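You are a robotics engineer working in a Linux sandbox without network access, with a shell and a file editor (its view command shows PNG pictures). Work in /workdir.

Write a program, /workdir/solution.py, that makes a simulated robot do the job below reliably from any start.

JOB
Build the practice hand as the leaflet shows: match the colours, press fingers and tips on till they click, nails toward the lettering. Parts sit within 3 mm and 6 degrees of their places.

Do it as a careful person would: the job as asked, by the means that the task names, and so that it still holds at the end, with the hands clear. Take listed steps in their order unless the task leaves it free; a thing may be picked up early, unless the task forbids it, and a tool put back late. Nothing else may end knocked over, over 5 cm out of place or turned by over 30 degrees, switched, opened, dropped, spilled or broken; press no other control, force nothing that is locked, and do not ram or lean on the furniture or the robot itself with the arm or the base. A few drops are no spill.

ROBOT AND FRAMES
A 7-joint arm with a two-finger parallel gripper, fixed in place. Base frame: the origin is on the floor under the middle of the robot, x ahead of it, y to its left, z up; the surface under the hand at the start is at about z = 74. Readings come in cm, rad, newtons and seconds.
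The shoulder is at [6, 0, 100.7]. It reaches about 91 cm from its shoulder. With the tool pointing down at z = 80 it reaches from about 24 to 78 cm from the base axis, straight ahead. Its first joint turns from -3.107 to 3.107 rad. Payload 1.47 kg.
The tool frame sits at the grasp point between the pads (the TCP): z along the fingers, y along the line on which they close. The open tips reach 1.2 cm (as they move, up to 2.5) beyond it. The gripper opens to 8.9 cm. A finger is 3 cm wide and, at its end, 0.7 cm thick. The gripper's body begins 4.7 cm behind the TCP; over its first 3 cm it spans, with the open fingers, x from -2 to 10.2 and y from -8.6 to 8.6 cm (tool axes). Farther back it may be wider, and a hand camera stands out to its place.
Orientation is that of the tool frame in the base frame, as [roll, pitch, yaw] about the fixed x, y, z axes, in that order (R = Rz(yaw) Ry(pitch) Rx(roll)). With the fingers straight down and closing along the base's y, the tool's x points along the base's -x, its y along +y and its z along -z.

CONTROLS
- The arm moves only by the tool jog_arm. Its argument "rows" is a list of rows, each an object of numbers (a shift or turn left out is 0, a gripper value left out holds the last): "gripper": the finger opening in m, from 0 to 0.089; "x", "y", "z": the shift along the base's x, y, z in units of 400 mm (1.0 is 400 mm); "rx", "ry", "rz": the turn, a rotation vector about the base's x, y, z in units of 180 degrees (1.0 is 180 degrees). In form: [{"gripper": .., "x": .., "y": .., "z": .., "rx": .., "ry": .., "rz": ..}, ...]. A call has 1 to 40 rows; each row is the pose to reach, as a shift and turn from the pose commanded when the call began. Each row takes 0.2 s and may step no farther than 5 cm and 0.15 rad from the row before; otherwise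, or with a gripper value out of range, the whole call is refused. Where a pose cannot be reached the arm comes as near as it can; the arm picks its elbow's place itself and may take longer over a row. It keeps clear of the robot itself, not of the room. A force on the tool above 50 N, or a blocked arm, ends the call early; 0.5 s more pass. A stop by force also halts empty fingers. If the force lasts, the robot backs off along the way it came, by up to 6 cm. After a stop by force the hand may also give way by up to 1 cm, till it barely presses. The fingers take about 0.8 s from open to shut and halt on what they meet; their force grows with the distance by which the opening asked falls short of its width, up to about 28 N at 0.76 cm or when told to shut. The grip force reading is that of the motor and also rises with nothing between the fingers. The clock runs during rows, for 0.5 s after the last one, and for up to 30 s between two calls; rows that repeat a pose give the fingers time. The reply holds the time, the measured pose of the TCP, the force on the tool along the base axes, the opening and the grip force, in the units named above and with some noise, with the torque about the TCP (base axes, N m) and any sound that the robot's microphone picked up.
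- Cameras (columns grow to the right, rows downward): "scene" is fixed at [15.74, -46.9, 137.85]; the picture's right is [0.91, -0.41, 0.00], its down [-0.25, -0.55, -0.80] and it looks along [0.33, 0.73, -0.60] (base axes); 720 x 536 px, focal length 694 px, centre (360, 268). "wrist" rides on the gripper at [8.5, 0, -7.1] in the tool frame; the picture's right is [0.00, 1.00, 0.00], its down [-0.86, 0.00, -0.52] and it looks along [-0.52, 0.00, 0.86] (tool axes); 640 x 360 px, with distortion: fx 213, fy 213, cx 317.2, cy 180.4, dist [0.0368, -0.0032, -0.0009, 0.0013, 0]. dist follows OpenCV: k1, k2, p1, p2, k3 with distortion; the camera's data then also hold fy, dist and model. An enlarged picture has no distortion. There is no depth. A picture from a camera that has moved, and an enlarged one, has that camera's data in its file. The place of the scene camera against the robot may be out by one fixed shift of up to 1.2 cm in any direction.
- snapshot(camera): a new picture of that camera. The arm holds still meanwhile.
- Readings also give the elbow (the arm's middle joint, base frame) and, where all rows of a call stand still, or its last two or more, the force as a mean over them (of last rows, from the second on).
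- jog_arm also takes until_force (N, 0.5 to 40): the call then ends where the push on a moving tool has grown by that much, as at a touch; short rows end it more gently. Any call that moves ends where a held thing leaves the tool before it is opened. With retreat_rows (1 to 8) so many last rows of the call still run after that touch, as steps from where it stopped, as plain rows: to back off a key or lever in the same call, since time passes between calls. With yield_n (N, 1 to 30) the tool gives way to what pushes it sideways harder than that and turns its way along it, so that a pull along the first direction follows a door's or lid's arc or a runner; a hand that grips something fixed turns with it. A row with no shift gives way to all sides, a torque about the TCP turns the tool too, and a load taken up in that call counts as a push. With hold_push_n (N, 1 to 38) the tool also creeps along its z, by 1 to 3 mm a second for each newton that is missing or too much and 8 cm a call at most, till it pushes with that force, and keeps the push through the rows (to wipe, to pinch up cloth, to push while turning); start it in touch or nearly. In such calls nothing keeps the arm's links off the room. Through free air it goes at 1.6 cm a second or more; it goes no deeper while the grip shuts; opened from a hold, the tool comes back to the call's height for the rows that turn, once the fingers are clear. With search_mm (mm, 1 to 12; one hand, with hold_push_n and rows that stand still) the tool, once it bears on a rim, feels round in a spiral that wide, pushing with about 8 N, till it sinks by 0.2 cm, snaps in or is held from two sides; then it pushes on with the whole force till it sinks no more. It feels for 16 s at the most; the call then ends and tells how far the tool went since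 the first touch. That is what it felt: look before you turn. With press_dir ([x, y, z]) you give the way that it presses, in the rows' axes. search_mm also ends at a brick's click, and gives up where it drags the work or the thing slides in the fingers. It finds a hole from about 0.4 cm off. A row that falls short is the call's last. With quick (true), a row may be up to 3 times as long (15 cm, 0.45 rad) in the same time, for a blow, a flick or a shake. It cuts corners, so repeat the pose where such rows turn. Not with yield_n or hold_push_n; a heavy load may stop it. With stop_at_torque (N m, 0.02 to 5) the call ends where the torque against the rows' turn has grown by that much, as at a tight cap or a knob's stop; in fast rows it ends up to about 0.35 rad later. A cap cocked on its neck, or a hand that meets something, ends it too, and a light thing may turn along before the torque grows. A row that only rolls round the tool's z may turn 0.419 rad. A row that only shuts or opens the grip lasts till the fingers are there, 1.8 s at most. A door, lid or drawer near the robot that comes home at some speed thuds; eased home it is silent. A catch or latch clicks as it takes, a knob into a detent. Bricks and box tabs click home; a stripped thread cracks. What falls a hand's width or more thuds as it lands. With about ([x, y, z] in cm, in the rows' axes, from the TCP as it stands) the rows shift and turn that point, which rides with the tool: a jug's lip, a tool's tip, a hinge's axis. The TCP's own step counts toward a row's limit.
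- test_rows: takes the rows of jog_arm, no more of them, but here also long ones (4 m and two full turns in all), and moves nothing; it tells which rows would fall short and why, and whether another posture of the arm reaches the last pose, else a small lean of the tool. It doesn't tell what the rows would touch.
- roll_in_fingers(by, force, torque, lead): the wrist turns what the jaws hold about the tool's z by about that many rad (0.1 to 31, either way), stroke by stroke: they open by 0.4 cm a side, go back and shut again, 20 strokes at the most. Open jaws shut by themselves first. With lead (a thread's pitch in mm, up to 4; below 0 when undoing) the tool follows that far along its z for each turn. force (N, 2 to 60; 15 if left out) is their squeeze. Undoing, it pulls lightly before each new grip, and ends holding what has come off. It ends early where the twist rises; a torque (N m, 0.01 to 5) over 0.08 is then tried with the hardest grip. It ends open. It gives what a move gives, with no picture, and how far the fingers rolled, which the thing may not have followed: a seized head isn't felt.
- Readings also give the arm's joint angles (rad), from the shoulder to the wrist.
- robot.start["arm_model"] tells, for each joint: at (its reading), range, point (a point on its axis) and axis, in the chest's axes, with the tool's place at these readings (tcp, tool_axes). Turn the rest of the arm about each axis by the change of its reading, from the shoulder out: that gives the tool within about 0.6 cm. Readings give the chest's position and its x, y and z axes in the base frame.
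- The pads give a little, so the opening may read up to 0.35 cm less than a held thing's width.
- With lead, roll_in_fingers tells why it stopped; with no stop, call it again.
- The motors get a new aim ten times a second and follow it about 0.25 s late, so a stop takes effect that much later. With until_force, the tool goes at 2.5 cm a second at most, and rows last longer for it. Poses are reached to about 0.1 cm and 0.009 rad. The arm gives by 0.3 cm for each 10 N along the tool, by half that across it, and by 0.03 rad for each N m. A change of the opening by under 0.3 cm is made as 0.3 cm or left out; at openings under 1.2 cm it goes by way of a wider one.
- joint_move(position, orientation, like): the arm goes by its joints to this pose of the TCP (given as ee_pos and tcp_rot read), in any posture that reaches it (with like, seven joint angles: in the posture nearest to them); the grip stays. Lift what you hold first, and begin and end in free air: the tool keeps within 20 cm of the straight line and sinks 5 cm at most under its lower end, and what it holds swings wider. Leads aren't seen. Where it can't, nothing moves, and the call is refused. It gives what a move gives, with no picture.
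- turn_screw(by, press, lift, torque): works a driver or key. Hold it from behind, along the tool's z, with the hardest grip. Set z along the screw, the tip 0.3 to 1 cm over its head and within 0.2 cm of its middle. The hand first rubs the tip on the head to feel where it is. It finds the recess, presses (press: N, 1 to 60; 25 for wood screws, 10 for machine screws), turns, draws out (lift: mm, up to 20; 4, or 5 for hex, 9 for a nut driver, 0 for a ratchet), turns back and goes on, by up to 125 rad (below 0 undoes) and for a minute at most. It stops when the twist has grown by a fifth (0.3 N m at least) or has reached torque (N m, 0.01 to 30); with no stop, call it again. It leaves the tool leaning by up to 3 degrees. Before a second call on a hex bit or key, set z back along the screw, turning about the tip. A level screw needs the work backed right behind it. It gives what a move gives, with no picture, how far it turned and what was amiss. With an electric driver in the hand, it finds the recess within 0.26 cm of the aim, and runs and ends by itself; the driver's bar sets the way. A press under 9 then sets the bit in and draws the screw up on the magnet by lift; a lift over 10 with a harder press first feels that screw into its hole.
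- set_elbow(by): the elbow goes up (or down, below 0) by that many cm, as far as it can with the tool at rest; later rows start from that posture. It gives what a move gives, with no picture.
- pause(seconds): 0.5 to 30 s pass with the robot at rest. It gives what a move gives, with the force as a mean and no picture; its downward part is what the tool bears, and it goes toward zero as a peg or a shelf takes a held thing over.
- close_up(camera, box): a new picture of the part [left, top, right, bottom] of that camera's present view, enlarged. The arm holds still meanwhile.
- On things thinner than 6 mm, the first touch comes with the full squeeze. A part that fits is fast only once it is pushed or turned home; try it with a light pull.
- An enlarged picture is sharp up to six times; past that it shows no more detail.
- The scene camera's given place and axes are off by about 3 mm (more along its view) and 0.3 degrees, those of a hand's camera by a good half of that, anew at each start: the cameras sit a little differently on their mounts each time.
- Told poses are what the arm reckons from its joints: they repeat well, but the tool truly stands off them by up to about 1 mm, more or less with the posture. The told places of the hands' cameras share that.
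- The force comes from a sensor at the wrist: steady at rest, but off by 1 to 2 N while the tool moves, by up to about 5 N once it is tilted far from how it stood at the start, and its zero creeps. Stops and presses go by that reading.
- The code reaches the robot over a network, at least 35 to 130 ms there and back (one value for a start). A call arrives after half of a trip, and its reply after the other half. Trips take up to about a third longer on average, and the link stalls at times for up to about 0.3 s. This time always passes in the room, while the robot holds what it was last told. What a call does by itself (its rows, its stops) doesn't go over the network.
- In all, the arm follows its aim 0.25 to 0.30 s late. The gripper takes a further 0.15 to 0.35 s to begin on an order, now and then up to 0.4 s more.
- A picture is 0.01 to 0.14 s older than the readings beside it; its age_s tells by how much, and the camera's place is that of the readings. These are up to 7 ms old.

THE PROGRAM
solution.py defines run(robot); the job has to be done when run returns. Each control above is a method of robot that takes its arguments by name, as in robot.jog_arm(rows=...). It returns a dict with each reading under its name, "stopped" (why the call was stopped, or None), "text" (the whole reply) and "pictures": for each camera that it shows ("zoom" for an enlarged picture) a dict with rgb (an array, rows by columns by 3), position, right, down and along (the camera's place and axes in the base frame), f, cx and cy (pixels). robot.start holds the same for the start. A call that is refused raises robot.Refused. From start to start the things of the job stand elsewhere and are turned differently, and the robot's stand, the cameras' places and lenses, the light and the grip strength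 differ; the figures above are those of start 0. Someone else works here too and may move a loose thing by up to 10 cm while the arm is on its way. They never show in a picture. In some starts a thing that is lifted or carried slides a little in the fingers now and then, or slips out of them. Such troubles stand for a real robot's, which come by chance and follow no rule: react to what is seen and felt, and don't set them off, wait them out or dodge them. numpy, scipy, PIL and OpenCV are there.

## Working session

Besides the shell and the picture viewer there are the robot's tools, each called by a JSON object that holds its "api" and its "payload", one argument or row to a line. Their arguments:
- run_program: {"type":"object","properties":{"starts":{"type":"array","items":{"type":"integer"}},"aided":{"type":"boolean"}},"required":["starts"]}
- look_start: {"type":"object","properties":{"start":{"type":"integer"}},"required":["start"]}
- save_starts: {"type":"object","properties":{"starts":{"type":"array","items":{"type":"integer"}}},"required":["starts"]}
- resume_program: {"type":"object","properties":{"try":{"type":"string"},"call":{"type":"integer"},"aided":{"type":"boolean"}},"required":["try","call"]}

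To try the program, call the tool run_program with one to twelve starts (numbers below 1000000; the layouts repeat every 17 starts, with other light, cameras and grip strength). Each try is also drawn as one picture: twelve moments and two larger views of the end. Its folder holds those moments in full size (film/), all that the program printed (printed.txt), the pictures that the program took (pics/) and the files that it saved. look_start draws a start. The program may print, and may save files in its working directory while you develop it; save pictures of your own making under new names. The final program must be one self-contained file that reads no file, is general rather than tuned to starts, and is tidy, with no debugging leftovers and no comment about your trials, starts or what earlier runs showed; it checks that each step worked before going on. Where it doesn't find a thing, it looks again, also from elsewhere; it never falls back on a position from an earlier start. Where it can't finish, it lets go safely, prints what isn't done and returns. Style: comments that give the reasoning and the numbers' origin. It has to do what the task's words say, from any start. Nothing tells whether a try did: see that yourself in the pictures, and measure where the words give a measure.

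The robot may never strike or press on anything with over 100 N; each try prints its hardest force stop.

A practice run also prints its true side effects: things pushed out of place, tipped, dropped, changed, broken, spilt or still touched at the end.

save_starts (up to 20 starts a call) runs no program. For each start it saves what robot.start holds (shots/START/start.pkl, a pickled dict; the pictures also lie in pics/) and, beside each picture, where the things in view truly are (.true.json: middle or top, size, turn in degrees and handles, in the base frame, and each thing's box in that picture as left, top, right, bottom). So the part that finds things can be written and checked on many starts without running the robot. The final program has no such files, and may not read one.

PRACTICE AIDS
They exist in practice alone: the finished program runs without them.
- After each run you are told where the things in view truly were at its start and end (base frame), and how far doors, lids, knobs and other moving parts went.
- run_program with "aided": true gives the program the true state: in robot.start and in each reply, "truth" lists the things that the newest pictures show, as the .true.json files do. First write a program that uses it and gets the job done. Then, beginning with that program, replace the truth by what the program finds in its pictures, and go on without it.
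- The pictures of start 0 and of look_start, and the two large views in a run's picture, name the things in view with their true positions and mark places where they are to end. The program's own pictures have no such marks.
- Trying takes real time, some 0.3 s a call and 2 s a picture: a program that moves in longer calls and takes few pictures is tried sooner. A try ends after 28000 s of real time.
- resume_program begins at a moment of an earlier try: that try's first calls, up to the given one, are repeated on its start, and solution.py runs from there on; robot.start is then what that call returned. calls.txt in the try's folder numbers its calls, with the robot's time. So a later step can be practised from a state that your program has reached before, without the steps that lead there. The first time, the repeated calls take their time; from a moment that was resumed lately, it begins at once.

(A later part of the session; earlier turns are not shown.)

```bash
cd /workdir; cat src/f_robot.py src/g_room.py
```

```text
# ---------------------------------------------------------------- the robot

DOWN = np.diag([-1.0, 1, -1, 1])


def tool_pose(tcp, yaw, tilt=0.0):
    """Fingers down, the camera on the side away from the heading yaw; a tilt swings the
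    fingers toward the camera's side, which lifts the camera."""
    return shift(tcp) @ turn(Z, yaw) @ turn(Y, tilt) @ DOWN


def camera_pose(picture):
    axes = np.array([picture["right"], picture["down"], picture["along"]]).T
    return frame(Rotation.from_matrix(axes).as_matrix(), picture["position"])


class Arm:
    """The controls, with poses as matrices."""

    def __init__(self, robot):
        self.robot, self.chain, self.clicks = robot, Chain(robot.start), 0
        self.note(robot.start)
        self.lens = robot.start["pictures"]["wrist"]
        self.mount, self.gains = inverse(self.tool) @ camera_pose(self.lens), np.ones(3)

    def note(self, reply, aim=None, underway=False):
        """Takes in a reply.  Rows count from the commanded pose, the aim, and the tool scatters
        about that by 0.5 mm; so the aim is kept as long as the tool bears it out."""
        self.reply = reply
        self.tool = frame(Rotation.from_euler("xyz", reply["tcp_rot"]).as_matrix(), reply["ee_pos"])
        self.joints, self.opening = np.array(reply["joint angles"]), reply["opening"]
        self.clicks += any(sound in str(reply.get("heard")) for sound in ("snap", "click"))
        kept = aim is not None and not reply["stopped"] and (
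            underway or apart(aim, self.tool) < 0.14 and twist(aim, self.tool) < 0.8)
        self.aim, self.still = aim if kept else self.tool, False

    def settle(self):
        """The reply to a move comes while the tool still swings by up to 1 mm: waits for it to
        stand.  The next rows then count from where it really is."""
        if not self.still:
            self.note(self.robot.pause(seconds=0.5))
            self.still = True

    def jog(self, *stops, opening=None, step=4.8, **options):
        """Straight moves from stop to stop, in rows of so many cm at most."""
        poses = []
        for start, end in zip((self.aim, *stops), stops):
            move = np.append(end[:3, 3] - start[:3, 3], rotvec(end @ inverse(start)))
            count = int(max(np.linalg.norm(move[:3]) / step, np.linalg.norm(move[3:]) / 0.145)) + 1
            poses += [nudge(start, move * (i + 1) / count, start[:3, 3]) for i in range(count)]
        grip = {} if opening is None else dict(gripper=float(np.clip(opening / 100, 0, 0.089)))
        while poses:
            moves = [np.append((pose[:3, 3] - self.aim[:3, 3]) / 40, rotvec(pose @ inverse(self.aim)) / np.pi)
                     for pose in poses[:40]]
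            # A rotation vector flips at half a turn: end the call before that.
            moves = list(itertools.takewhile(lambda move: np.linalg.norm(move[3:]) < 0.95, moves))
            rows = [dict(zip(("x", "y", "z", "rx", "ry", "rz"), move.tolist()), **grip) for move in moves]
            aim, poses = poses[len(rows) - 1], poses[len(rows):]
            self.note(self.robot.jog_arm(rows=rows, **options), aim, bool(poses))
            if self.reply["stopped"]:
                return

    def grip(self, opening):
        self.jog(self.aim, opening=opening)

    def push(self, newtons, rows=5, **options):
        """Pushes straight down with a force, for so many rows."""
        self.note(self.robot.jog_arm(rows=[dict(z=0.0)] * rows, hold_push_n=newtons,
                                     press_dir=[0, 0, -1], **options))

    def camera(self, tool=None):
        return (self.tool if tool is None else tool) @ self.mount

    def view(self, point, radius):
        """An enlarged picture from the hand's camera that shows a ball about a point."""
        self.settle()
        local = carry(inverse(self.camera()), point)
        flat = local[:2] / max(local[2], 1.0)
        lens = self.lens
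        middle = [lens["cx"], lens["cy"]] + lens["f"] * flat * (1 + lens["dist"][0] * (flat @ flat))
        size = np.array(lens["rgb"].shape[1::-1])
        wanted = lens["f"] * radius / max(local[2], 1.0) * np.sqrt(1 + flat @ flat)
        half = size * np.clip(wanted / size[1], 1 / 12, 1 / 2)     # sharp up to six times
        middle = np.clip(middle, half, size - half)
        reply = self.robot.close_up(camera="wrist", box=np.append(middle - half, middle + half).tolist())
        # The camera's place comes from the tool's pose, not from the picture's data: the two
        # differ by about 1 mm, and it is the tool that has to be aimed.
        hand = [(jaws_solid(self.opening), self.tool), (knuckles_solid(self.opening), self.tool)]
        return View(reply["pictures"]["zoom"], self.camera(), self.gains, hand)

    def calibrate(self):
        """Finds how the hand's camera sits on its mount, from the jaws that it sees."""
        self.grip(4.0)
        view = self.view(carry(self.tool, [0, 0, 1.8]), 1.9)
        jaws, view.hand = view.hand[0], []
        # The mount is told to 0.2 degrees, but only to 2 or 3 mm.
        seen, quality = fit(*jaws, [view], near(self.tool, 0.3, 0.05),
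                            reaches=(0.5, 0.4, 0.3, 0.2, 0.1, 0.05, 0.04))
        TRACE("jaws", quality, (inverse(self.tool) @ seen)[:3, 3])
        if quality > 0.7:
            self.mount = inverse(seen) @ view.pose
        return quality > 0.7

    def lift_elbow(self):
        """The arm lets its elbow drift sideways, and then its wrist may flip: sets it up again."""
        best = self.chain.solve(self.tool, self.joints)
        if best is not None:
            sag = self.chain.forward(best)[1][3, 2] - self.chain.forward(self.joints)[1][3, 2]
            if sag > 0.6:
                self.note(self.robot.set_elbow(by=float(sag) + 2), self.aim)
                TRACE("elbow", sag, self.joints - best)

    def swing(self, pose, joints):
        """Goes to a pose by the joints, which also sets the posture."""
        self.note(self.robot.joint_move(
            position=pose[:3, 3].tolist(), like=joints.tolist(),
            orientation=Rotation.from_matrix(pose[:3, :3]).as_euler("xyz").tolist()))


# ---------------------------------------------------------------- room to move

def surface(pieces, spacing):
    """Points all over convex pieces, about so far apart."""
    points = []
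    for corners in pieces:
        for triangle in corners[ConvexHull(corners).simplices]:
            n = int(np.linalg.norm(triangle - np.roll(triangle, 1, 0), axis=1).max() / spacing) + 1
            i, j = np.triu_indices(n + 1)
            points.append(np.column_stack([i, j - i, n - j]) @ triangle / n)
    points = np.vstack(points)
    first = np.unique(np.round(points / (0.8 * spacing)), axis=0, return_index=True)[1]
    return np.vstack([points[first], *pieces]).astype(np.float32)


@functools.lru_cache(maxsize=None)
def hand_points(millimetres):
    opening = millimetres / 10
    return np.vstack([surface(jaws_solid(opening).corners, 0.3), surface(hand_pieces(opening), 0.8)])


def hand_at(tool, opening):
    return carry(tool, hand_points(round(10 * opening)))


class Clutter:
    """Height maps of the floor (table and boards) and of what stands on it.  What clears them
    at some pose can also come straight down to that pose."""
    CELL = 0.125
    MARGINS = (0.125, 0.25, 0.5, 1.0, 2.0)

    def __init__(self, things, boards, level):
        corners = np.vstack([carry(pose, solid.points) for solid, pose in things + boards] or [Z])
        self.corner = corners.min(0)[:2] - 10
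        self.count = 8 * (1 + (corners.max(0)[:2] + 10 - self.corner).astype(int))
        self.floor = self.widen(self.draw(boards, level), 2)
        self.tops, top, done = [], self.draw(things, 0), 0
        for cells in (round(margin / self.CELL) for margin in self.MARGINS):
            top, done = self.widen(top, cells - done), cells
            self.tops.append(top)
        # For the arm's links: cells of 1 cm, widened by 7 cm in all.
        self.coarse = self.widen(np.maximum(top[::8, ::8], self.floor[::8, ::8]), 5)

    def draw(self, things, ground):
        heights = np.full(self.count, ground, np.float32)
        for solid, pose in things:
            for corners, planes in zip(solid.corners, solid.planes):
                corners, planes = carry(pose, corners), planes @ inverse(pose)
                cells = (corners[:, :2] - self.corner) / self.CELL - 0.5
                low = cells.min(0).astype(int)
                mask = np.zeros(cells.max(0).astype(int) + 2 - low, np.uint8)
                hull = cv2.convexHull(np.round(16 * (cells - low)[:, ::-1]).astype(np.int32))
                i, j = (np.argwhere(cv2.fillConvexPoly(mask, hull, 1, shift=4)) + low).T
                places = np.column_stack([self.corner + self.CELL * (np.column_stack([i, j]) + 0.5),
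                                          np.zeros(len(i)), np.ones(len(i))])
                roofs = planes[planes[:, 2] > 0.3]
                top = np.min(-places @ roofs.T / roofs[:, 2], axis=1, initial=corners[:, 2].max())
                heights[i, j] = np.maximum(heights[i, j], top)
        return heights

    @staticmethod
    def widen(heights, cells):
        for i in range(cells):      # squares and crosses in turn make nearly a disc
            heights = cv2.dilate(heights, cv2.getStructuringElement(
                cv2.MORPH_RECT if i % 2 == 0 else cv2.MORPH_CROSS, (3, 3)))
        return heights

    def cells(self, points):
        return tuple(np.clip((points[:, :2] - self.corner) / self.CELL, 0, self.count - 1).astype(int).T)

    def gap(self, points):
        """The least height of the points over the floor."""
        return np.min(points[:, 2] - self.floor[self.cells(points)])

    def room(self, points):
        """The widest of the margins that all the points keep from the things."""
        cells, kept = self.cells(points), 0.0
        for margin, top in zip(self.MARGINS, self.tops):
            if np.any(points[:, 2] < top[cells] + margin):
                break
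            kept = margin
        return kept

    def spares(self, chain, joints):
        """Whether the wrist and the forearm, 6.5 cm in radius at most, keep clear."""
        tool, points, _ = chain.forward(joints)
        line = np.vstack([carry(tool, [[0, 0, -22], [0, 0, -25]]), np.linspace(points[4], points[3], 9)])
        i, j = self.cells(line)
        return np.all(line[:, 2] > self.coarse[i // 8, j // 8] + 7.5)


class World:
    """What is known to stand on the table."""

    def __init__(self):
        self.level = 74.0
        self.parts = make_parts()
        self.base, self.ring, self.palm = self.parts[:3]
        self.base.built = self.base.home = self.base.right = True
        self.boards, self.fixtures = [], []
        self.marks = []           # points that are known to be on the table

    def things(self, without=None):
        return self.fixtures + [(part.solid, part.pose) for part in self.parts
                                if part.pose is not None and part is not without]

    def clutter(self, without=None):
        return Clutter(self.things(without), self.boards, self.level)

    def floor(self, points):
        """The height of what a part would lie on at each point: table, board or base."""
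        heights = np.full(np.shape(points)[:-1], self.level)
        for solid, pose in self.boards:
            on = np.all(np.abs(carry(inverse(pose), points)[..., :2]) < solid.points.max(0)[:2], axis=-1)
            heights = np.where(on, self.level + BOARD_THICK, heights)
        if self.base.pose is not None:
            out = np.linalg.norm(carry(inverse(self.base.pose), points)[..., :2] / BASE_SIZE[:2], axis=-1)
            dome = np.interp(out, (0.4, 1), (BASE_CROWN, BASE_SIZE[2]))
            heights = np.where(out < 1, self.level + dome, heights)
        return heights

    def gap(self, part, pose):
        """How far a part at a pose is over the floor."""
        points = carry(pose, part.solid.points)
        return np.min(points[:, 2] - self.floor(points))

    def settle(self, part, pose, eye):
        """A loose part's pose, slid along the line of sight till it rests on the floor."""
        sight = part.centre(pose) - eye
        poses = [shift(rise * sight / sight[2]) @ pose for rise in sorted(np.arange(-2, 2, 0.1), key=abs)]
        return min(poses, key=lambda pose: max(0.15, abs(self.gap(part, pose))))

    def on_floor(self, part, pose, cm=np.inf):
        """A prior for a loose part within so many cm of a pose.  One picture tells a height far
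        worse than the floor does, unless the part lies on others."""
        gap = self.gap(part, pose)
        rests = (resting(part, pose, 0.25) if abs(gap) > 0.4 else
                 resting(part, shift(-gap * Z) @ pose, 0.04 if pose[2, 2] > 0.99 else 0.08))
        return lambda new: np.append(rests(new), (part.centre(new) - part.centre(pose))[:2] / cm)

    def on_seat(self, part, cm, yaw=1.0):
        """A prior for a part that is built in, within so many cm and degrees of yaw of where it
        was last seen.  Its height is that of its seat."""
        guess = part.pose.copy()
        guess[2, 3] = self.level if part is self.base else self.seat(part)[2, 3]
        lean = dict(base=0.05, ring=0.2, palm=0.3).get(part.kind, 0.6)
        return near(guess, [cm, cm, 0.03], [lean, lean, yaw])

    def host(self, part):
        """What a part goes onto."""
        if part.kind == "tip":
            return next(p for p in self.parts if p.kind == "finger" and p.colour == part.colour)
        return self.palm if part.kind == "finger" else self.base

    def move(self, part, pose):
        """Notes a part's new pose; what is built onto it goes along."""
        for other in self.parts[1:]:
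            if other.built and part.built and self.host(other) is part:
                self.move(other, pose @ inverse(part.pose) @ other.pose)
        part.pose = pose

    def askew(self, part):
        """By how many degrees a tip's nail is turned from the lettering."""
        return heading((inverse(self.base.pose) @ part.pose)[:3, 0]) * (part.kind == "tip")

    def depth(self, part):
        """How far the post or the peg stands up from a part's seat."""
        ring = POST[2] - BASE_CROWN
        return dict(ring=ring, palm=ring - RING_SIZE[2]).get(part.kind, PEG_HEIGHT)

    def seat(self, part):
        """The pose that a part is to have, on its host as that stands now."""
        if part.kind in ("ring", "palm"):
            return self.base.pose @ shift(0, 0, BASE_CROWN + RING_SIZE[2] * (part.kind == "palm"))
        palm = self.palm.pose if self.palm.built else self.seat(self.palm)
        x, z = PALM_PEGS[part.colour]
        seat = palm @ shift(x, 0, z)
        if part.kind == "tip":
            finger = self.host(part)
            top = (finger.pose if finger.built else seat) @ shift(0, 0, FINGER_LENGTH[part.colour])
            seat = frame(seat[:3, :3], top[:3, 3])
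        return seat
```

```bash
cd /workdir; cat src/h_plan.py
```

```text
# ---------------------------------------------------------------- planning

# use: "fit" goes on to the seat; "stand" sets a lying part upright; "shift" moves it as it is.
Grasp = namedtuple("Grasp", "merit use tool held width opening joints", defaults=(None, None))


def pinches(pose, line, across, leans, depths):
    """Ways to pinch a part along a line in it (two ends), the jaws closing along across:
    (tool, lean, length of the line between the pads).  The pads' lower corner goes so deep
    under the line's middle; the hand leans to either side, its camera up or down."""
    line = carry(pose, np.linspace(*line, 21))
    length = np.linalg.norm(line[-1] - line[0])
    up = pose[:3, 2] if abs(pose[2, 2]) > 0.7 else np.cross(pose[:3, 2], across)
    up = unit(up) * np.sign(up[2])
    grip = frame(np.column_stack([np.cross(across, up), across, up]), line[10])
    places = np.arange(-length / 2 - 0.5, length / 2 + 2.6, 0.25)
    for side, lean, x, depth in itertools.product((0, 180), leans, places, depths):
        tips = grip @ turn(Z, side) @ shift(x, 0, -depth) @ turn(Y, lean) @ shift(-1.58, 0, 0) @ DOWN
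        local = carry(inverse(tips), line)
        # The rubber ends 1.1 mm short of the jaw; another 1.5 mm are for errors.
        covered = length * np.mean((np.abs(local[:, 0]) < 1.3) & (local[:, 2] < -0.26))
        if covered > 0.4:
            for camera in (0, 180):
                yield tips @ turn(Z, camera), lean, covered


def drop(held, opening):
    """How far a part falls from a hand that stands it up and goes down till it touches."""
    return max(0.0, -hand_at(inverse(held), opening)[:, 2].min())


def grasps(part, pose, aside=0.0):
    """All ways to take a part at a pose, whatever is around it, the best first.
    aside: how far along the part's x the pads are to lie when it is fitted."""
    found, lies = [], abs(pose[2, 2]) < 0.7

    def add(merit, use, tips, width, pose=pose):
        tool = tips @ shift(0, 0, -jaw_tip(width))
        found.append(Grasp(merit, use, tool, inverse(tool) @ pose, width))

    def add_lying(line, across, width, leans, depths, fall):
        for tips, lean, covered in pinches(pose, line, across, leans, depths):
            add(min(covered, 1.5) - 0.02 * lean - 4, "shift", tips, width)
            if angle(tips[:3, 2], -pose[:3, 2]) < 71:
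                falls = drop(found[-1].held, width)
                if falls < fall:
                    add(min(covered, 1.1) - 0.8 * falls / fall, "stand", tips, width)

    if part.kind in ("finger", "tip"):
        if part.kind == "finger":
            width, top = sum(FINGER_RADII[part.colour]) + 0.06, FINGER_LENGTH[part.colour] - 0.1
        else:       # a tip narrows from 1.7 cm up; its nail stands out to one side
            width, top = 2 * TIP_RADIUS[part.colour] + NAIL_RISE, 1.7
        if lies:
            add_lying((0.1 * Z, top * Z), unit(np.cross(Z, pose[:3, 2])), width,
                      (0, 12, 25, 30, 36, 45), (0.9, 0.75, 0.6), 0.9)
            return sorted(found, key=lambda g: -g.merit)
        # In the hand the jaws must close from front to back, or the neighbours are in the way.
        low = max(0.3, top - 3.4)
        middle = -NAIL_RISE / 2 * (part.kind == "tip")
        for yaw in range(0, 360, 15):
            turned = pose @ turn(Z, yaw)
            if part.kind == "finger" or yaw == 0:
                for camera in (0, 180):
                    add(0, "fit", turned @ tool_pose((aside, middle, low), camera), width, turned)
            for lean in (0, 25):
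                add(-3 - 0.02 * lean, "shift", turned @ tool_pose((0, 0, low + 0.03 * lean), 0, -lean), width)
    elif part.kind == "ring":
        for axis in (1, 0):
            for tips, lean, covered in pinches(pose, (0.35 * Z, 1.1 * Z), pose[:3, axis],
                                               (0, 15, 30, 40, 50, 58), (0.55, 0.7)):
                off = abs(carry(inverse(tips), carry(pose, 0.7 * Z))[0])
                if off < 1.0:
                    for merit, use in ((0, "fit"), (-3, "shift")):
                        add(merit + covered - 0.02 * lean - 0.3 * off + 0.2 * axis, use, tips,
                            2 * RING_SIZE[axis])
    else:
        pegs, pegs_width = (9.1 * Z, 9.9 * Z), 2 * (PALM_PEGS["purple"][0] + PEG_RADIUS)
        if lies:
            add_lying(pegs, pose[:3, 0], pegs_width, (55, 60, 65), (0.7, 0.85, 1.0), 0.3)
            add_lying((0.1 * Z, 1.4 * Z), pose[:3, 0], 2 * PALM_PROFILE[0][1], (25, 35, 45), (0.6, 0.9), 1.5)
        else:
            for yaw, lean in itertools.product((0, 180), (0, 10, 20, 30, 40, -10, -20, -30, -40)):
                tips = pose @ tool_pose((0, 0, 7.0), yaw, lean) @ shift(0, 0, 2.0)
                add(-0.03 * abs(lean), "fit", tips, 3.2)
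                add(-0.03 * abs(lean) - 3, "shift", tips, 3.2)
            for tips, lean, covered in pinches(pose, pegs, pose[:3, 0], (0, 15, 25, 35, 45), (0.35, 0.5)):
                add(covered - 0.02 * lean - 4.5, "shift", tips, pegs_width)
    return sorted(found, key=lambda g: -g.merit)


class Planner:
    """Finds postures, paths, grasps and free places."""

    def __init__(self, arm, world):
        self.arm, self.chain, self.world = arm, arm.chain, world

    def bearing(self, point):
        return heading(point - self.chain.shoulder)

    def distance(self, point):
        return np.linalg.norm((point - self.chain.shoulder)[:2])

    def posture(self, tool, clutter, guess=None, slack=0.0):
        """Easy joint angles for a pose, with the arm clear of the table and of its own stand;
        or None."""
        ahead = np.radians(self.bearing(tool[:3, 3]))
        if np.linalg.norm(carry(tool, -24.7 * Z) - self.chain.shoulder) > 73:      # the links' length
            return None
        guesses = [[ahead, 0.5, 0, 1.5, roll, 1.1, 0] for roll in (0, 1.5, -1.5)]
        for start in guesses if guess is None else [guess]:
            joints = self.chain.solve(tool, start)
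            if (joints is not None and self.chain.easy(joints, slack) and clutter.spares(self.chain, joints)
                    and self.distance(self.chain.forward(joints)[1][4]) > 18):
                return joints

    def present(self):
        """The arm's posture as it would be with the elbow up."""
        joints = self.chain.solve(self.arm.aim, self.arm.joints)
        return self.arm.joints if joints is None else joints

    def load(self, tool, opening, cargo):
        """The points of the hand and of what it holds, given as (solid, pose in the tool)."""
        points = hand_at(tool, opening)
        return np.vstack([points, carry(tool @ cargo[1], cargo[0].points)]) if cargo else points

    def above(self, tool, opening, cargo, clutter, least):
        """The lowest pose over one, by least or more, from which the hand is free to travel."""
        for rise in np.arange(least, 30):
            points = self.load(shift(rise * Z) @ tool, opening, cargo)
            if clutter.room(points) >= 1 and clutter.gap(points) > 1.5:
                break
        return shift(rise * Z) @ tool

    def reach(self, tool, opening, cargo, clutter):
        """The posture for a pose that the arm can also come down to; or None."""
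        joints = self.posture(tool, clutter)
        if joints is not None and self.posture(self.above(tool, opening, cargo, clutter, 5),
                                               clutter, joints) is not None:
            return joints

    def leg(self, start, end, clutter, cargo, opening):
        """The tool's poses, a row apart, while the joints turn evenly from one (pose, joint
        angles) to another; or None if that way is not clear."""
        change = end[1] - start[1]
        shares = np.linspace(0, 1, 4 + int(np.abs(change[:6]).max() / 0.04 + abs(change[6]) / 0.2))
        errors = [pose[:3, 3] - self.chain.forward(joints)[0][:3, 3] for pose, joints in (start, end)]

        def at(share):
            error = (1 - share) * errors[0] + share * errors[1]
            return shift(error) @ self.chain.forward(start[1] + share * change)[0]

        tools = [at(share) for share in shares]
        for share, tool in zip(shares[1:-1], tools[1:-1]):
            # The margin grows with the distance from the ends.
            spare = min(2.0, 0.4 * apart(tool, start[0]), 0.4 * apart(tool, end[0]))
            points = self.load(shift(-spare * Z) @ tool, opening, cargo)
            if (clutter.room(points) < 0.5 or clutter.gap(points) < 0.8
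                    or not clutter.spares(self.chain, start[1] + share * change)):
                return None
        rows = np.cumsum([0] + [max(apart(a, b) / 4.0, twist(a, b) / 7) for a, b in zip(tools, tools[1:])])
        marks = np.linspace(0, rows[-1], int(rows[-1]) + 2)[1:-1]
        # The arm lags and would cut the corner at the end: it gets a row to catch up.
        return [at(share) for share in np.interp(marks, rows, shares)] + [end[0]] * 2

    def route(self, goal, joints, clutter, cargo, opening):
        """The poses of a clear way to a goal, as low as it may be: up, across and down."""
        ends = ((self.arm.aim, self.present()), (goal, joints))
        for height in min(self.arm.tool[2, 3], goal[2, 3]) + np.array([0, 4, 8, 12, 17, 23, 30, 38]):
            stops = [ends[0]]
            for tool, angles in ends:
                rise = height - tool[2, 3]
                inward = unit((self.chain.shoulder - tool[:3, 3]) * [1, 1, 0])
                for back in (0, 0.3 * rise, 0.7 * rise) * bool(rise > 1):
                    raised = shift(rise * Z + back * inward) @ tool
                    there = self.chain.solve(raised, angles)
                    if there is not None and abs(there[6] - angles[6]) < 1 and self.chain.easy(there, 0.2):
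                        stops.append((raised, there))
                        break
            stops.append(ends[1])
            poses = []
            for start, end in zip(stops, stops[1:]):
                leg = self.leg(start, end, clutter, cargo, opening)
                if leg is None:
                    break
                poses += leg
            else:
                return poses[:-1]

    def viewpoint(self, target, yaw, slant, distance, off, clutter, cargo=None, screens=()):
        """A free pose and posture with the camera at a distance from a target, as near as may be
        to a yaw and to a slant of its line of sight (toward the camera's side).  That line runs
        at least off degrees from the fingers' direction, and past the screens."""
        wishes = itertools.product(range(-180, 180, 15), (0, 12, 24, 36, 48, -12, -24, -36, -48), (0, 5, 11))
        best = (np.inf, None)
        for cost, turned, slanted, more in sorted(
                (abs(turned) / 40 + abs(slanted - slant) / 25 + more / 6, turned, slanted, more)
                for turned, slanted, more in wishes):
            if cost >= best[0] - 0.2:
                break
            # The picture begins at -9 degrees; beyond 24 a held thing may be in the way.
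            tool = tool_pose((0, 0, 0), yaw + turned, np.clip(0, off - slanted, 24 - slanted))
            sight = (turn(Z, yaw + turned) @ turn(Y, -slanted))[:3, 2]
            eye = target + (distance + more) * sight
            tool = shift(eye - self.arm.camera(tool)[:3, 3]) @ tool
            points = self.load(tool, self.arm.opening, cargo)
            if (clutter.room(points) >= 2 and clutter.gap(points) > 2
                    and first_met(screens, eye, -sight[None])[0][0] > distance + more - 1.2):
                joints = self.posture(tool, clutter)
                if joints is not None and cost + 2 * self.chain.strain(joints) < best[0]:
                    best = cost + 2 * self.chain.strain(joints), (tool, joints)
        return best[1]

    def seats(self, part, held, clutter, slack=0.0):
        """The tool poses and postures that put a held part in its seat, the handiest first."""
        found = []
        for yaw in (0, 180) if part.kind == "ring" else (0,):
            tool = self.world.seat(part) @ turn(Z, yaw) @ inverse(held)
            joints = self.posture(tool, clutter, slack=slack)
            over = shift(6 * Z) @ tool
            if (joints is not None and self.posture(over, clutter, joints, slack) is not None
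                    and clutter.room(hand_at(shift(9 * Z * (part.kind in ("finger", "tip"))) @ tool, 5)) > 0):
                found.append((tool, joints))
        return sorted(found, key=lambda t: self.chain.strain(t[1]))

    def aside(self, part):
        """The pads are nearly as wide as the gap between two neighbours: keep off a tall one."""
        if part.kind not in ("finger", "tip"):
            return 0.0
        seat = self.world.seat(part)
        tall = [carry(inverse(seat), p.pose[:3, 3])[0] for p in self.world.parts[3:] if p.built
                and p.colour != part.colour and carry(p.pose, p.solid.points)[:, 2].max() > seat[2, 3] + 0.3]
        tall += [2.0] * (part.colour == "red")          # the palm stands beside the thumb
        return -0.25 * sum({np.sign(x) for x in tall if abs(x) < 2.6})

    def grasp(self, part, pose=None, uses=("fit", "stand", "shift"), like=None, within=180, clutter=None):
        """The best grasp that has room, is in reach and leads on; or None.  Of good ones it takes
        one that is turned little from the pose like, and by within degrees at most."""
        misses, pose = (part.misses, part.pose) if pose is None else ([], pose)
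        clutter = clutter or self.world.clutter(part)
        own = Clutter([(part.solid, pose)], [], 0)
        fair, postures = [], {}
        for grasp in grasps(part, pose, self.aside(part)):
            if fair and grasp.merit < max(g.merit for g in fair):
                break
            turned = 0 if like is None else twist(like, grasp.tool)
            shut = hand_at(grasp.tool, grasp.width)
            if grasp.use not in uses or turned > within or clutter.gap(shut) < 0.1:
                continue
            room, opening = 0, None
            for gap in (0.6, 0.4, 0.28):
                wide = min(grasp.width + 2 * gap + 0.4 * (part.kind == "palm"), 8.8)
                points = hand_at(grasp.tool, wide)
                free = min(clutter.room(points), clutter.room(shut), own.room(points), gap - 0.1)
                if free > room and clutter.gap(points) > 0.1:
                    room, opening = free, wide
            if not room:
                continue
            key = (grasp.use == "fit", *np.round([grasp.tool[:3, :2], grasp.held[:3, :2]], 2).ravel())
            if key not in postures:
                joints = self.reach(grasp.tool, opening, None, clutter)
                onward = [joints] if joints is None or grasp.use != "fit" else [
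                    there for _, there in self.seats(part, grasp.held, clutter)]
                postures[key] = (joints, onward[0]) if onward else (None, None)
            joints, onward = postures[key]
            if joints is not None:
                missed = sum(twist(miss, grasp.tool) < 4 and apart(miss, grasp.tool) < 0.45 for miss in misses)
                cost = (1.5 * (0.5 - room) + 1.5 * missed + 0.003 * turned
                        + self.chain.strain(joints) + self.chain.strain(onward))
                fair.append(grasp._replace(merit=grasp.merit - cost, opening=opening, joints=joints))
        return max(fair, key=lambda g: g.merit, default=None)

    def regrip(self, part):
        """A grasp of a part that is on its seat, like the one that put it there; or None."""
        clutter, found = self.world.clutter(part), []
        for grasp in grasps(part, part.pose, self.aside(part)):
            if grasp.use == "fit" and twist(grasp.tool @ grasp.held, part.pose) < 1:
                joints = self.reach(grasp.tool, grasp.width + 1, None, clutter)
                if joints is not None:
                    found.append(grasp._replace(opening=grasp.width + 1, joints=joints))
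        return min(found, key=lambda grasp: twist(grasp.tool, self.arm.tool), default=None)

    def spots(self, part, clutter, radius, near):
        """Flat, free places on the table, the most suitable first."""
        marks = np.array(self.world.marks)[:, :2]
        hull = ConvexHull(marks).equations
        places = block(*(np.arange(a, b, 1.5) for a, b in zip(marks.min(0), marks.max(0))), (0,))
        found = []
        for place in places:
            inside = -np.max(hull[:, :2] @ place[:2] + hull[:, 2])
            away = self.distance(place)
            if inside > radius and 34 < away < 66:
                place[2] = self.world.floor(place)
                foot, wide = (place + oval(0, r, count=12) for r in (radius, radius + 1.0))
                level = np.all(self.world.floor(wide) == place[2])
                room = min(clutter.room(place + 2.1 * Z + oval(0, r, count=16)) for r in (0, radius, radius + 1))
                if level and room >= 1 and clutter.room(np.vstack([place, foot, wide]) + 0.3 * Z) >= 0.25:
                    found.append((0.05 * np.linalg.norm(place - near) + 0.1 * max(0, away - 54) - 0.5 * room
                                  - 0.2 * min(inside, 8), place))
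        return [place for _, place in sorted(found, key=lambda t: t[0])]

    def landing(self, part, grasp):
        """Where to set a held part down: the tool's pose and posture there, or None."""
        clutter = self.world.clutter(part)
        if grasp.use == "stand" or abs((grasp.tool @ grasp.held)[2, 2]) > 0.7:
            attitude = np.eye(4)
        else:       # it stays lying, but level
            was = grasp.tool @ grasp.held
            attitude = turn(unit(np.cross(was[:3, 2], Z)), angle(was[:3, 2], Z) - 90) @ frame(was[:3, :3])
        shape = carry(attitude, part.solid.points)
        lowest = shape[shape[:, 2] < shape[:, 2].min() + 0.5]
        middle = np.append((lowest.min(0) + lowest.max(0))[:2] / 2, shape[:, 2].min())
        radius = np.linalg.norm((lowest - middle)[:, :2], axis=1).max() + 0.7
        attitude = shift(-middle) @ attitude
        falls = drop(grasp.held, grasp.width) if grasp.use == "stand" else 0.0
        tried, possible = [], []
        for place in self.spots(part, clutter, radius, self.arm.tool[:3, 3]):
            if any(np.linalg.norm(place - other) < 2.5 for other in tried) or len(possible) > 60:
                continue
            tried.append(place)
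            ways = []
            for yaw in range(0, 360, 15):
                pose = upright(place, yaw) @ attitude
                tool = shift(falls * Z) @ pose @ inverse(grasp.held)
                points = self.load(tool, min(grasp.width + 1.2, 8.8), (part.solid, grasp.held))
                if clutter.room(points) >= 1 and clutter.gap(points) > -0.3:
                    joints = self.reach(tool, grasp.width, (part.solid, grasp.held), clutter)
                    if joints is not None:
                        way = np.abs(joints - self.present()) @ [2, 2, 1, 2, 1, 1, 0.5]
                        ways.append((way + 5 * self.chain.strain(joints), pose, tool, joints))
            for _, pose, tool, joints in sorted(ways, key=lambda t: t[0])[:5]:
                # The part may turn a little as it is let go, and must still be good to take.
                if all(self.grasp(part, upright(place, more) @ shift(-place) @ pose, ("fit", "stand"),
                                  clutter=clutter) for more in (-10, 10)):
                    return tool, joints
                possible.append((tool, joints))
        return possible[0] if possible else None
```

```bash
cd /workdir; cat src/i_scout.py; cat off.py sm.sh lg.sh mk.sh exp/trace.py
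```

```text
# ---------------------------------------------------------------- going about and looking

class Trouble(Exception):
    """A step did not go as planned."""


class Scout:
    """Moves the hand about and keeps what is known of the world up to date."""
    TOUCH = 4.0       # newtons: twice the error of the force reading in motion
    SURE = 0.62       # a right fit finds 0.75 of its edges or more, a wrong one under 0.6
    GONE = 0.35       # where a part is no more, next to none of its edges are found

    def __init__(self, robot):
        self.arm, self.world = Arm(robot), World()
        self.plan = Planner(self.arm, self.world)
        self.holds = self.grasp = None          # the part in the jaws, and how it is held

    def cargo(self):
        return self.holds and (self.holds.solid, self.grasp.held)

    def move(self, *stops, **options):
        """Jogs, and makes sure of having arrived."""
        arm = self.arm
        arm.jog(*stops, **options)
        if arm.reply["stopped"] or apart(arm.tool, stops[-1]) > 0.5 or twist(arm.tool, stops[-1]) > 3:
            raise Trouble(arm.reply["stopped"] or "the arm falls short")

    def approach(self, goal):
        """Goes straight to a pose near things; a touch is trouble."""
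        self.move(goal, step=0.5, until_force=self.TOUCH + 1)

    def rise(self, clutter, least=0):
        """Goes straight up till the hand is free to travel."""
        goal = self.plan.above(self.arm.aim, self.arm.opening, self.cargo(), clutter, least)
        if apart(goal, self.arm.aim) > 0.1:
            self.arm.jog(goal, step=2.0)

    def unwind(self):
        """Brings a twisted arm back to an easy posture, high enough for the hand to swing."""
        arm, high = self.arm, self.world.level + 42
        arm.jog(shift((high - arm.tool[2, 3]) * Z) @ arm.aim)
        bearing = self.plan.bearing(arm.tool[:3, 3])
        goal = tool_pose(carry(upright([*arm.chain.shoulder[:2], high], bearing), 42 * X), bearing + 180)
        arm.swing(goal, self.plan.posture(goal, Clutter([], [], self.world.level)))

    def travel(self, goal, joints, clutter):
        arm = self.arm
        self.rise(clutter)
        if not arm.chain.easy(self.plan.present(), 0.2):
            self.unwind()
        poses = None if joints is None else self.plan.route(goal, joints, clutter, self.cargo(), arm.opening)
        if poses is None:
            raise Trouble("no clear way")
        for stretch in np.array_split(poses, len(poses) // 14 + 1):
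            arm.lift_elbow()
            self.move(*stretch)
        TRACE("travelled", len(poses), joints, arm.joints - joints)

    def hover(self, tool, joints, least):
        """Travels to a place straight over a pose, higher by least or more."""
        clutter = self.world.clutter()
        goal = self.plan.above(tool, self.arm.opening, self.cargo(), clutter, least)
        self.travel(goal, self.plan.posture(goal, clutter, joints, 0.15), clutter)

    def face(self, target, yaw, slant, distance, off, screens=(), clutter=None):
        """Brings the camera to a viewpoint."""
        clutter = clutter or self.world.clutter()
        found = self.plan.viewpoint(target, yaw, slant, distance, off, clutter, self.cargo(), screens)
        if found is None:
            raise Trouble("no viewpoint")
        self.travel(*found, clutter)

    def overlook(self, point):
        """Looks down on a point from over the height of the leaflet, whatever stands around."""
        point = np.append(point[:2], self.world.level)
        sky = Clutter([], [], self.world.level + 27)
        self.rise(self.world.clutter() if self.world.boards else sky)
        self.face(point, self.plan.bearing(point) + 180, 0, 42.5, 20, clutter=sky)
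        return self.arm.view(point, 100)

    def tiles(self, point):
        """Views of 42 by 60 cm about a point, at 15 pixels to the cm."""
        yaw = heading(self.arm.tool[:3, 0])
        return [self.arm.view(carry(upright(point, yaw), place), 12)
                for place in block((-9, 9), (-9, 9), (0,))]

    def close_view(self, part, pose=None):
        return self.arm.view(part.centre(pose), 1.1 * part.solid.radius + 0.4)

    def sweep(self, near):
        """Places to search from, all round the robot, the nearest to a point first."""
        bearing = self.plan.bearing(near)
        return [carry(upright(self.plan.chain.shoulder, bearing + more), 55 * X)
                for more in (0, 35, -35, 70, -70)]

    def survey(self):
        """Finds the boards, the base, the leaflet and all the parts."""
        arm, world = self.arm, self.world
        scene = arm.robot.start["pictures"]["scene"]
        views = [View(scene, camera_pose(scene)), arm.view(carry(arm.tool, 30 * Z), 100)]
        for view in views:
            view.balance()
        seen = [points.mean(0) for view in views
                for points in patches(view, "board", world.level + BOARD_THICK, 60, 600)]
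        seen = [point for point in seen if 25 < self.plan.distance(point) < 95]
        middle = [(np.min(seen, 0) + np.max(seen, 0)) / 2] if seen else []
        wide, calibrated = [], False
        for point in middle + seen + self.sweep(arm.tool[:3, 3]):
            wide.append(self.overlook(point))
            arm.gains = arm.gains * wide[-1].balance()
            if not calibrated:
                calibrated = arm.calibrate()
                arm.grip(8.9)
            boards = find_boards(wide, world.level)
            if all(pose is not None for pose in boards):
                break
        else:
            raise Trouble("the boards are not to be seen")
        TRACE("calibrated", calibrated, arm.mount[:3, 3], arm.gains)
        places = [pose[:3, 3] for pose in boards]
        tiles = [arm.view((places[0] + places[1]) / 2, 13)]
        for place in sorted(places, key=self.plan.distance, reverse=True):
            for side in (-8, 8):        # two viewpoints tell heights
                wide.append(self.overlook(carry(upright(place, self.plan.bearing(place)), side * Y)))
                tiles += self.tiles(place)
        for board, pose in zip(BOARDS, boards):
            solid = board_solid(board[0])
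            pose = face_pins(board, fit(solid, pose, tiles, flat(pose, 0.05))[0], tiles)
            world.boards.append((solid, pose))
            world.fixtures.append((pins_solid(*board[1:]), pose))
            world.marks.extend(carry(pose, solid.points))
        if not self.recognise(world.base, tiles + wide):
            self.seek(world.base, (places[0] + places[1]) / 2)
        leaflet = find_leaflet(wide, world.base.pose)
        if leaflet is None:
            raise Trouble("the leaflet is not to be seen")
        world.fixtures.append((leaflet_solid(), leaflet))
        world.marks.extend(carry(leaflet, [[-21, 0, 0], [21, 0, 0]]))
        # A finger's peg may pass for a nail, but not the other way round: tips come last.
        for part in sorted(world.parts[1:], key=lambda p: p.kind == "tip"):
            self.recognise(part, tiles)
        for part in world.parts[1:]:
            if part.pose is None:
                self.seek(part, places[part.kind in ("ring", "palm")])
        world.marks.extend(part.centre() for part in world.parts)
        TRACE("survey", views=tiles + wide)

    def recognise(self, part, views):
        """Searches views for a part; tells whether it was found."""
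        world = self.world
        others = [thing for thing in world.things(part) if part is not world.base or thing in world.fixtures]
        floor = world.level + (part is not world.base) * BOARD_THICK / 2
        found = search(part, views, floor, others)
        TRACE("recognise", part, found)
        if not found or found[0][0] < self.SURE:
            return False
        pose = found[0][1]
        if not part.built:
            # From one viewpoint the distance is known least.
            rested = world.settle(part, pose, views[0].eye)
            rested, quality = fit(part.solid, rested, views, world.on_floor(part, rested), others)
            TRACE("rested", part, quality, rested[:3, 3] - pose[:3, 3])
            pose = rested if quality > found[0][0] - 0.1 else pose
        if part is world.base:
            side = lettering(pose, views)
            TRACE("lettering", side)
            if abs(side) < 0.05:
                return False
            pose = pose @ turn(Z, 180 * (side < 0))
        world.move(part, pose)
        return True

    def seek(self, part, near):
        """Searches for a part: about a point first, then all over the table."""
        world = self.world
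        if not part.built:
            part.pose = None
        around = [carry(upright(near, self.plan.bearing(near)), offset)
                  for offset in ((0, 0, 0), (-8, 14, 0), (-8, -14, 0))]
        for point in around + [pose[:3, 3] for _, pose in world.boards] + self.sweep(near):
            wide = self.overlook(point)
            if self.recognise(part, self.tiles(np.append(point[:2], world.level)) + [wide]):
                return
        raise Trouble(f"the {part.name} is not to be seen")

    def confirm(self, part, views, prior, least=SURE):
        """Fits a part anew where it is thought to be; tells whether it is there."""
        pose, quality = fit(part.solid, part.pose, views, prior, self.world.things(part) + self.carried())
        TRACE("confirm", part, pose, quality, views=views)
        if quality >= self.SURE:
            self.world.move(part, pose)
        return quality >= least

    def carried(self):
        return [(self.holds.solid, self.arm.tool @ self.grasp.held)] if self.holds else []

    def look_over(self, part, yaw):
        """Looks down on a loose part and on those around it."""
        world, centre = self.world, part.centre()
        self.face(centre, yaw, 0, 16 + 2 * part.solid.radius, 14, world.things(part))
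        close, around = self.close_view(part), [self.arm.view(centre, radius) for radius in (6.5, 13)]
        lost = [] if self.confirm(part, [close], world.on_floor(part, part.pose)) else [part]
        for other in world.parts[1:]:
            if other is not part and other.pose is not None and not other.built:
                views = [view for view in around if in_sight(other, view, world.things(other))]
                if views and not self.confirm(other, views[:1], world.on_floor(other, other.pose, 0.2), self.GONE):
                    lost.append(other)
        places = [other.centre() for other in lost]
        for other in lost:
            other.pose = None
        for other in lost:
            self.recognise(other, around + [close])
        for other, place in zip(lost, places):
            if other.pose is None:
                self.seek(other, place)
        if part in lost:
            raise Trouble(f"the {part.name} has moved")
# offline access to a run's saved state
import sys,types,pickle,glob,os
src=open('/workdir/sol.py').read()+open('/workdir/exp/trace.py').read()+"STOP=None\nRESUME=None\n"
exec(compile(src,'sol+trace','exec'),globals())
from mont import mont
class Fake:
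    Refused=RuntimeError
    def __init__(s,run): s.start=pickle.load(open(f'/workdir/runs/{run}/start.pkl','rb'))
def builder(run,st):
    G.log=sys.stdout
    b=Builder(Fake(run))
    if not isinstance(st,dict): st=pickle.load(open(f'/workdir/runs/{run}/state/{st}.pkl','rb'))
    restore(b,st); b.arm.tool,b.arm.joints,b.arm.opening=st['tool'],st['joints'],st['opening']; return b
def part(b,name): return next(p for p in b.world.parts if p.name==name)
def views_of(d):
    return [View(dict(rgb=cv2.imdecode(v['jpg'],1)[:,:,::-1],f=v['f'],cx=v['c'][0],cy=v['c'][1]),v['pose'],d['state']['gains'],[(jaws_solid(v['hand'][0]),v['hand'][1]),(knuckles_solid(v['hand'][0]),v['hand'][1])] if v['hand'] else []) for v in d['views']]
def fitfile(run,pat):
    f=sorted(glob.glob(f'/workdir/runs/{run}/fits/{pat}*'))[-1]; d=pickle.load(open(f,'rb')); G.truth=d['truth']; return builder(run,d['state']),views_of(d),d
def draw(v,things,others=()):
    im=np.clip(v.rgb[:,:,::-1],0,255).astype(np.uint8).copy()
    for i,(so,T) in enumerate(things):
        try: P,n,c=outline(so,T,v,[t for k,t in enumerate(things) if k!=i]+list(others))
        except Exception: continue
        for p in v.project(carry(T,P)): im[int(p[1]),int(p[0]):int(p[0])+2]=(255,255,0)
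    return im
PAL=dict(red=(0,0,255),orange=(0,128,255),green=(0,200,0),blue=(255,60,0),purple=(200,0,160),gold=(0,255,255),board=(130,130,40),skin=(200,190,255),wood=(30,60,90),white=(255,255,255),black=(60,60,60))
def classes(view):
    S=np.stack([view.share(c) for c in PAL]); im=np.array(list(PAL.values()),np.uint8)[S.argmax(0)]; im[S.max(0)<0.5]=0; return im
np.set_printoptions(precision=2,suppress=True,linewidth=200)
#!/bin/bash
# sm.sh run: short summary of a run
grep -E "====|PRINT|REFUSED|END|Error|jaws|heard': 'thud|slid \[[^]]*\]$" runs/$1/log.txt | cut -c1-${2:-130} | sed -E 's/ cpu [0-9]+$//' | awk '/====/{printf "\n%s %s %s %s:",$1,$2,$5,($6 ~ /^[0-9]/ ? "" : $6);next} /slid/{printf " %s%s%s",$4,","$5,","$6;next} {printf "\n      %s",$0}'; echo
#!/bin/bash
# lg.sh run [from call] [to call] [all]: the log of a run
f=runs/$1/log.txt; awk -v a=${2:-0} -v b=${3:-99999} '($1+0>=a && $1+0<=b) || $1 !~ /^[0-9]+$/' $f | sed -E "s/\{'stops so far[^}]*\}//" | if [ -n "$4" ]; then cat; else grep -v -E '^[0-9]+ t[0-9]+   \. (jog [0-9]+|joi )  \[.*[0-9]  $| cfm |^ '; fi | cut -c1-190
#!/bin/bash
# mk.sh [STOP part name] [resume run] [call]: dev build with tracing into solution.py
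cd /workdir; ./build.sh; 
( cat sol.py exp/trace.py; echo "STOP='$1'"; if [ -n "$2" ]; then echo "RESUME=('$2',$3)"; else echo "RESUME=None"; fi ) > solution.py; python3 -c "import ast;ast.parse(open('solution.py').read())"


# ======== development harness
import pickle, os, time, traceback, glob
NAMES=lambda p:{'base':'hand base','ring':'wrist ring','palm':'plastic palm'}.get(p.kind) or ('plastic thumb' if p.name=='red finger' else p.colour+(' pegged finger' if p.kind=='finger' else ' nailed fingertip'))
KNOWN=('stopped','time_s','ee_pos','tcp_rot','wrist_force','ft_torque','opening','grip_force','joint angles','elbow','chest position','chest axes','text','truth','pictures',"joints allow a turn about the tool's z of")
class G: n=0; truth={}; b=None; log=None; t=0; k=0
def R(x,d=2): return '['+' '.join(('%.'+str(d)+'f')%v for v in np.ravel(x))+']'
def LOG(*a):
    G.log.write('%d t%.0f '%(G.n,G.t)+' '.join(R(x) if isinstance(x,np.ndarray) else '%.2f'%x if isinstance(x,float) else str(x) for x in a)+'\n'); G.log.flush()
class Spy:
    def __init__(s,robot): s.robot,s.start,s.Refused=robot,robot.start,robot.Refused
    def __getattr__(s,name):
        def call(**kw):
            try: r=getattr(s.robot,name)(**kw)
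            except s.Refused as e: G.n+=1; LOG('  REFUSED',name,e,{k:R(v) for k,v in kw.items() if k!='rows'},R(G.b.arm.joints)); raise
            G.n+=1; G.t=r.get('time_s',G.t)
            for t in r.get('truth') or []: G.truth[t['name']]=dict(t,n=G.n)
            if 'ee_pos' in r:
                o={k:v for k,v in kw.items() if k not in('rows','position','orientation','like','press_dir')}
                LOG('  .',name[:3],len(kw.get('rows',[])) or '',o or '',R(r['ee_pos']),'F',R(r['wrist_force'],1),'o',r['opening'],r['grip_force'],R(r['ft_torque']) if 'hold_push_n' in kw else '',(r['stopped'] or '').replace('the force on the tool changed by as much as was asked','FORCE').split(';')[0][:80],{k:v for k,v in r.items() if k not in KNOWN and not k.startswith('stop') and k!='mean force'} or '')
                if 'search_mm' in kw: LOG('   text',r['text'][:400].replace('\n',' | '))
            return r
        return call
def vs_truth(part,pose):
    t=G.truth.get(NAMES(part))
    if not t: return ''
    return 'T(%d) d%s tilt %.0f/%d yaw %.0f/%d'%(G.n-t['n'],R(part.centre(pose)-t['centre']),angle(pose[:3,2],Z),t['tilt'],heading(pose[:3,0]),t['yaw'])
def overlay(views,things,tag):
    os.makedirs('ov',exist_ok=True)
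    for j,v in enumerate(views):
        im=np.clip(v.rgb[:,:,::-1],0,255).astype(np.uint8).copy()
        for i,(so,T) in enumerate(things):
            try: P,n,c=outline(so,T,v,[t for k,t in enumerate(things) if k!=i])
            except Exception: continue
            for p in v.project(carry(T,P)): im[int(p[1]),int(p[0]):int(p[0])+2]=(255,255,0)
        cv2.imwrite('ov/%04d_%s_%d.jpg'%(G.n,tag.replace(' ','-'),j),im)
def keep(tag,**kw):
    os.makedirs('fits',exist_ok=True); G.k+=1
    kw['views']=[dict(jpg=cv2.imencode('.jpg',np.clip(v.raw[:,:,::-1],0,255).astype(np.uint8),[1,97,cv2.IMWRITE_JPEG_SAMPLING_FACTOR,cv2.IMWRITE_JPEG_SAMPLING_FACTOR_444])[1],f=v.f,c=v.centre,pose=v.pose,hand=getattr(v,'hand_at',None)) for v in kw['views']]
    pickle.dump(dict(kw,state=state(),truth=G.truth),open('fits/%04d_%d_%s.pkl'%(G.n,G.k,tag.replace(' ','-')),'wb'))
_vi=View.__init__
def _init(s,picture,pose,gains=(1,1,1),hand=()):
    _vi(s,picture,pose,gains,hand); s.raw=picture['rgb']
    if hand and G.b: s.hand_at=(G.b.arm.opening,G.b.arm.tool)
View.__init__=_init
def state():
    b=G.b; w=b.world
    return dict(parts=[{k:v for k,v in vars(p).items() if k not in('solid','probes')} for p in w.parts],boards=[p for _,p in w.boards],fixtures=[p for _,p in w.fixtures],marks=w.marks,
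        mount=b.arm.mount,gains=b.arm.gains,holds=b.holds and b.holds.name,grasp=b.grasp and tuple(b.grasp),tool=b.arm.tool,joints=b.arm.joints,opening=b.arm.opening,n=G.n)
def restore(b,st):
    w=b.world
    for p,d in zip(w.parts,st['parts']): p.right=d['built']; vars(p).update(d)
    w.base.home=w.base.right=True
    w.boards=[(board_solid(B[0]),P) for B,P in zip(BOARDS,st['boards'])]
    w.fixtures=list(zip([pins_solid(*B[1:]) for B in BOARDS]+[leaflet_solid()],st['fixtures'])); w.marks=st['marks']
    b.arm.mount,b.arm.gains=st['mount'],st['gains']
    b.holds=next((p for p in w.parts if p.name==st['holds']),None); b.grasp=st['grasp'] and Grasp(*st['grasp'])
def TRACE(tag,*a,views=()):
    b=G.b; w=b.world
    if tag=='recognise':
        p,f=a; LOG(tag,p.name,[round(q,2) for q,P in f],vs_truth(p,f[0][1]) if f else '')
    elif tag=='confirm':
        p,P,q=a; LOG(tag if views[0].scale(p.centre())>35 or q<0.7 else 'cfm',p.name,'q',q,'v%d'%len(views),'moved',p.centre(P)-p.centre(),'%.1f'%twist(P,p.pose),vs_truth(p,P))
        if views[0].scale(p.centre())>25 or q<0.7:
            overlay(views[-1:],[(p.solid,P)]+w.things(p)+b.carried(),'c_'+p.name); keep('c_'+p.name,name=p.name,pose=P,views=views)
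    elif tag=='held':
        p,P,q,g=a; T=b.arm.tool; LOG(tag,p.name,'q',q,'slid',T[:3,:3].T@(p.centre(P)-p.centre(g)),'turned',R(np.degrees(T[:3,:3].T@rotvec(P@inverse(g))),1),vs_truth(p,P))
        overlay(views,[(p.solid,P)],'h_'+p.name); keep('h_'+p.name,name=p.name,pose=P,views=views)
    elif tag=='grasp':
        p,g=a; LOG(tag,p.name,g.use,'merit',float(g.merit),'lean %.0f'%angle(g.tool[:3,2],-Z),'camz %.2f'%g.tool[2,0],'w',float(g.width),'open',float(g.opening),'q',R(g.joints,1))
    elif tag=='seated':
        p=a[0]; d=inverse(w.seat(p))@p.pose; LOG(tag,p.name,d[:3,3],R(np.degrees(rotvec(d)),1),vs_truth(p,p.pose))
    elif tag=='build':
        LOG('==== build' if a[1]==1 else '  == step',a[0] and a[0].name,a[1],'cpu %.0f'%time.process_time()); os.makedirs('state',exist_ok=True); pickle.dump(state(),open('state/%d.pkl'%G.n,'wb'))
        if STOP and a[0] and a[0].name==STOP: raise SystemExit
    elif tag=='travelled':
        LOG('cfm' if abs(a[2]).max()<0.3 else '',tag,a[0],R(a[1],1),R(a[2],1))
    else:
        LOG(tag,*[x.name if isinstance(x,Part) else x for x in a])
        if views:
            overlay(views,w.things()+w.boards*(tag=='survey')+b.carried(),tag)
            if tag=='survey': keep(tag,views=views)
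_print=print
def print(*a):
    if G.log is not __import__('sys').stdout and G.log: LOG('PRINT',*a)
    _print(*a)
_bi=Builder.__init__
def _binit(s,robot):
    _bi(s,robot); G.b=s
    if RESUME:
        restore(s,pickle.load(open('/workdir/runs/%s/state/%d.pkl'%RESUME,'rb'))); s.survey=lambda:None; G.n=RESUME[1]
Builder.__init__=_binit
_run=run
def run(robot):
    G.log=open('log.txt','w')
    if RESUME:
        st=pickle.load(open('/workdir/runs/%s/start.pkl'%RESUME[0],'rb')); robot.start['arm_model']=st['arm_model']; now=dict(robot.start); robot.start.update(st)
    pickle.dump(dict(robot.start),open('start.pkl','wb'))
    spy=Spy(robot)
    if RESUME:
        _an=Arm.__init__
        def _ainit(s,r): _an(s,r); s.note(robot.jog_arm(rows=[dict(z=0.0)]))
        Arm.__init__=_ainit
    try: _run(spy)
    except SystemExit: pass
    except Exception: LOG(traceback.format_exc()); _print(traceback.format_exc()[-600:])
    LOG('END cpu %.0f'%time.process_time())
```

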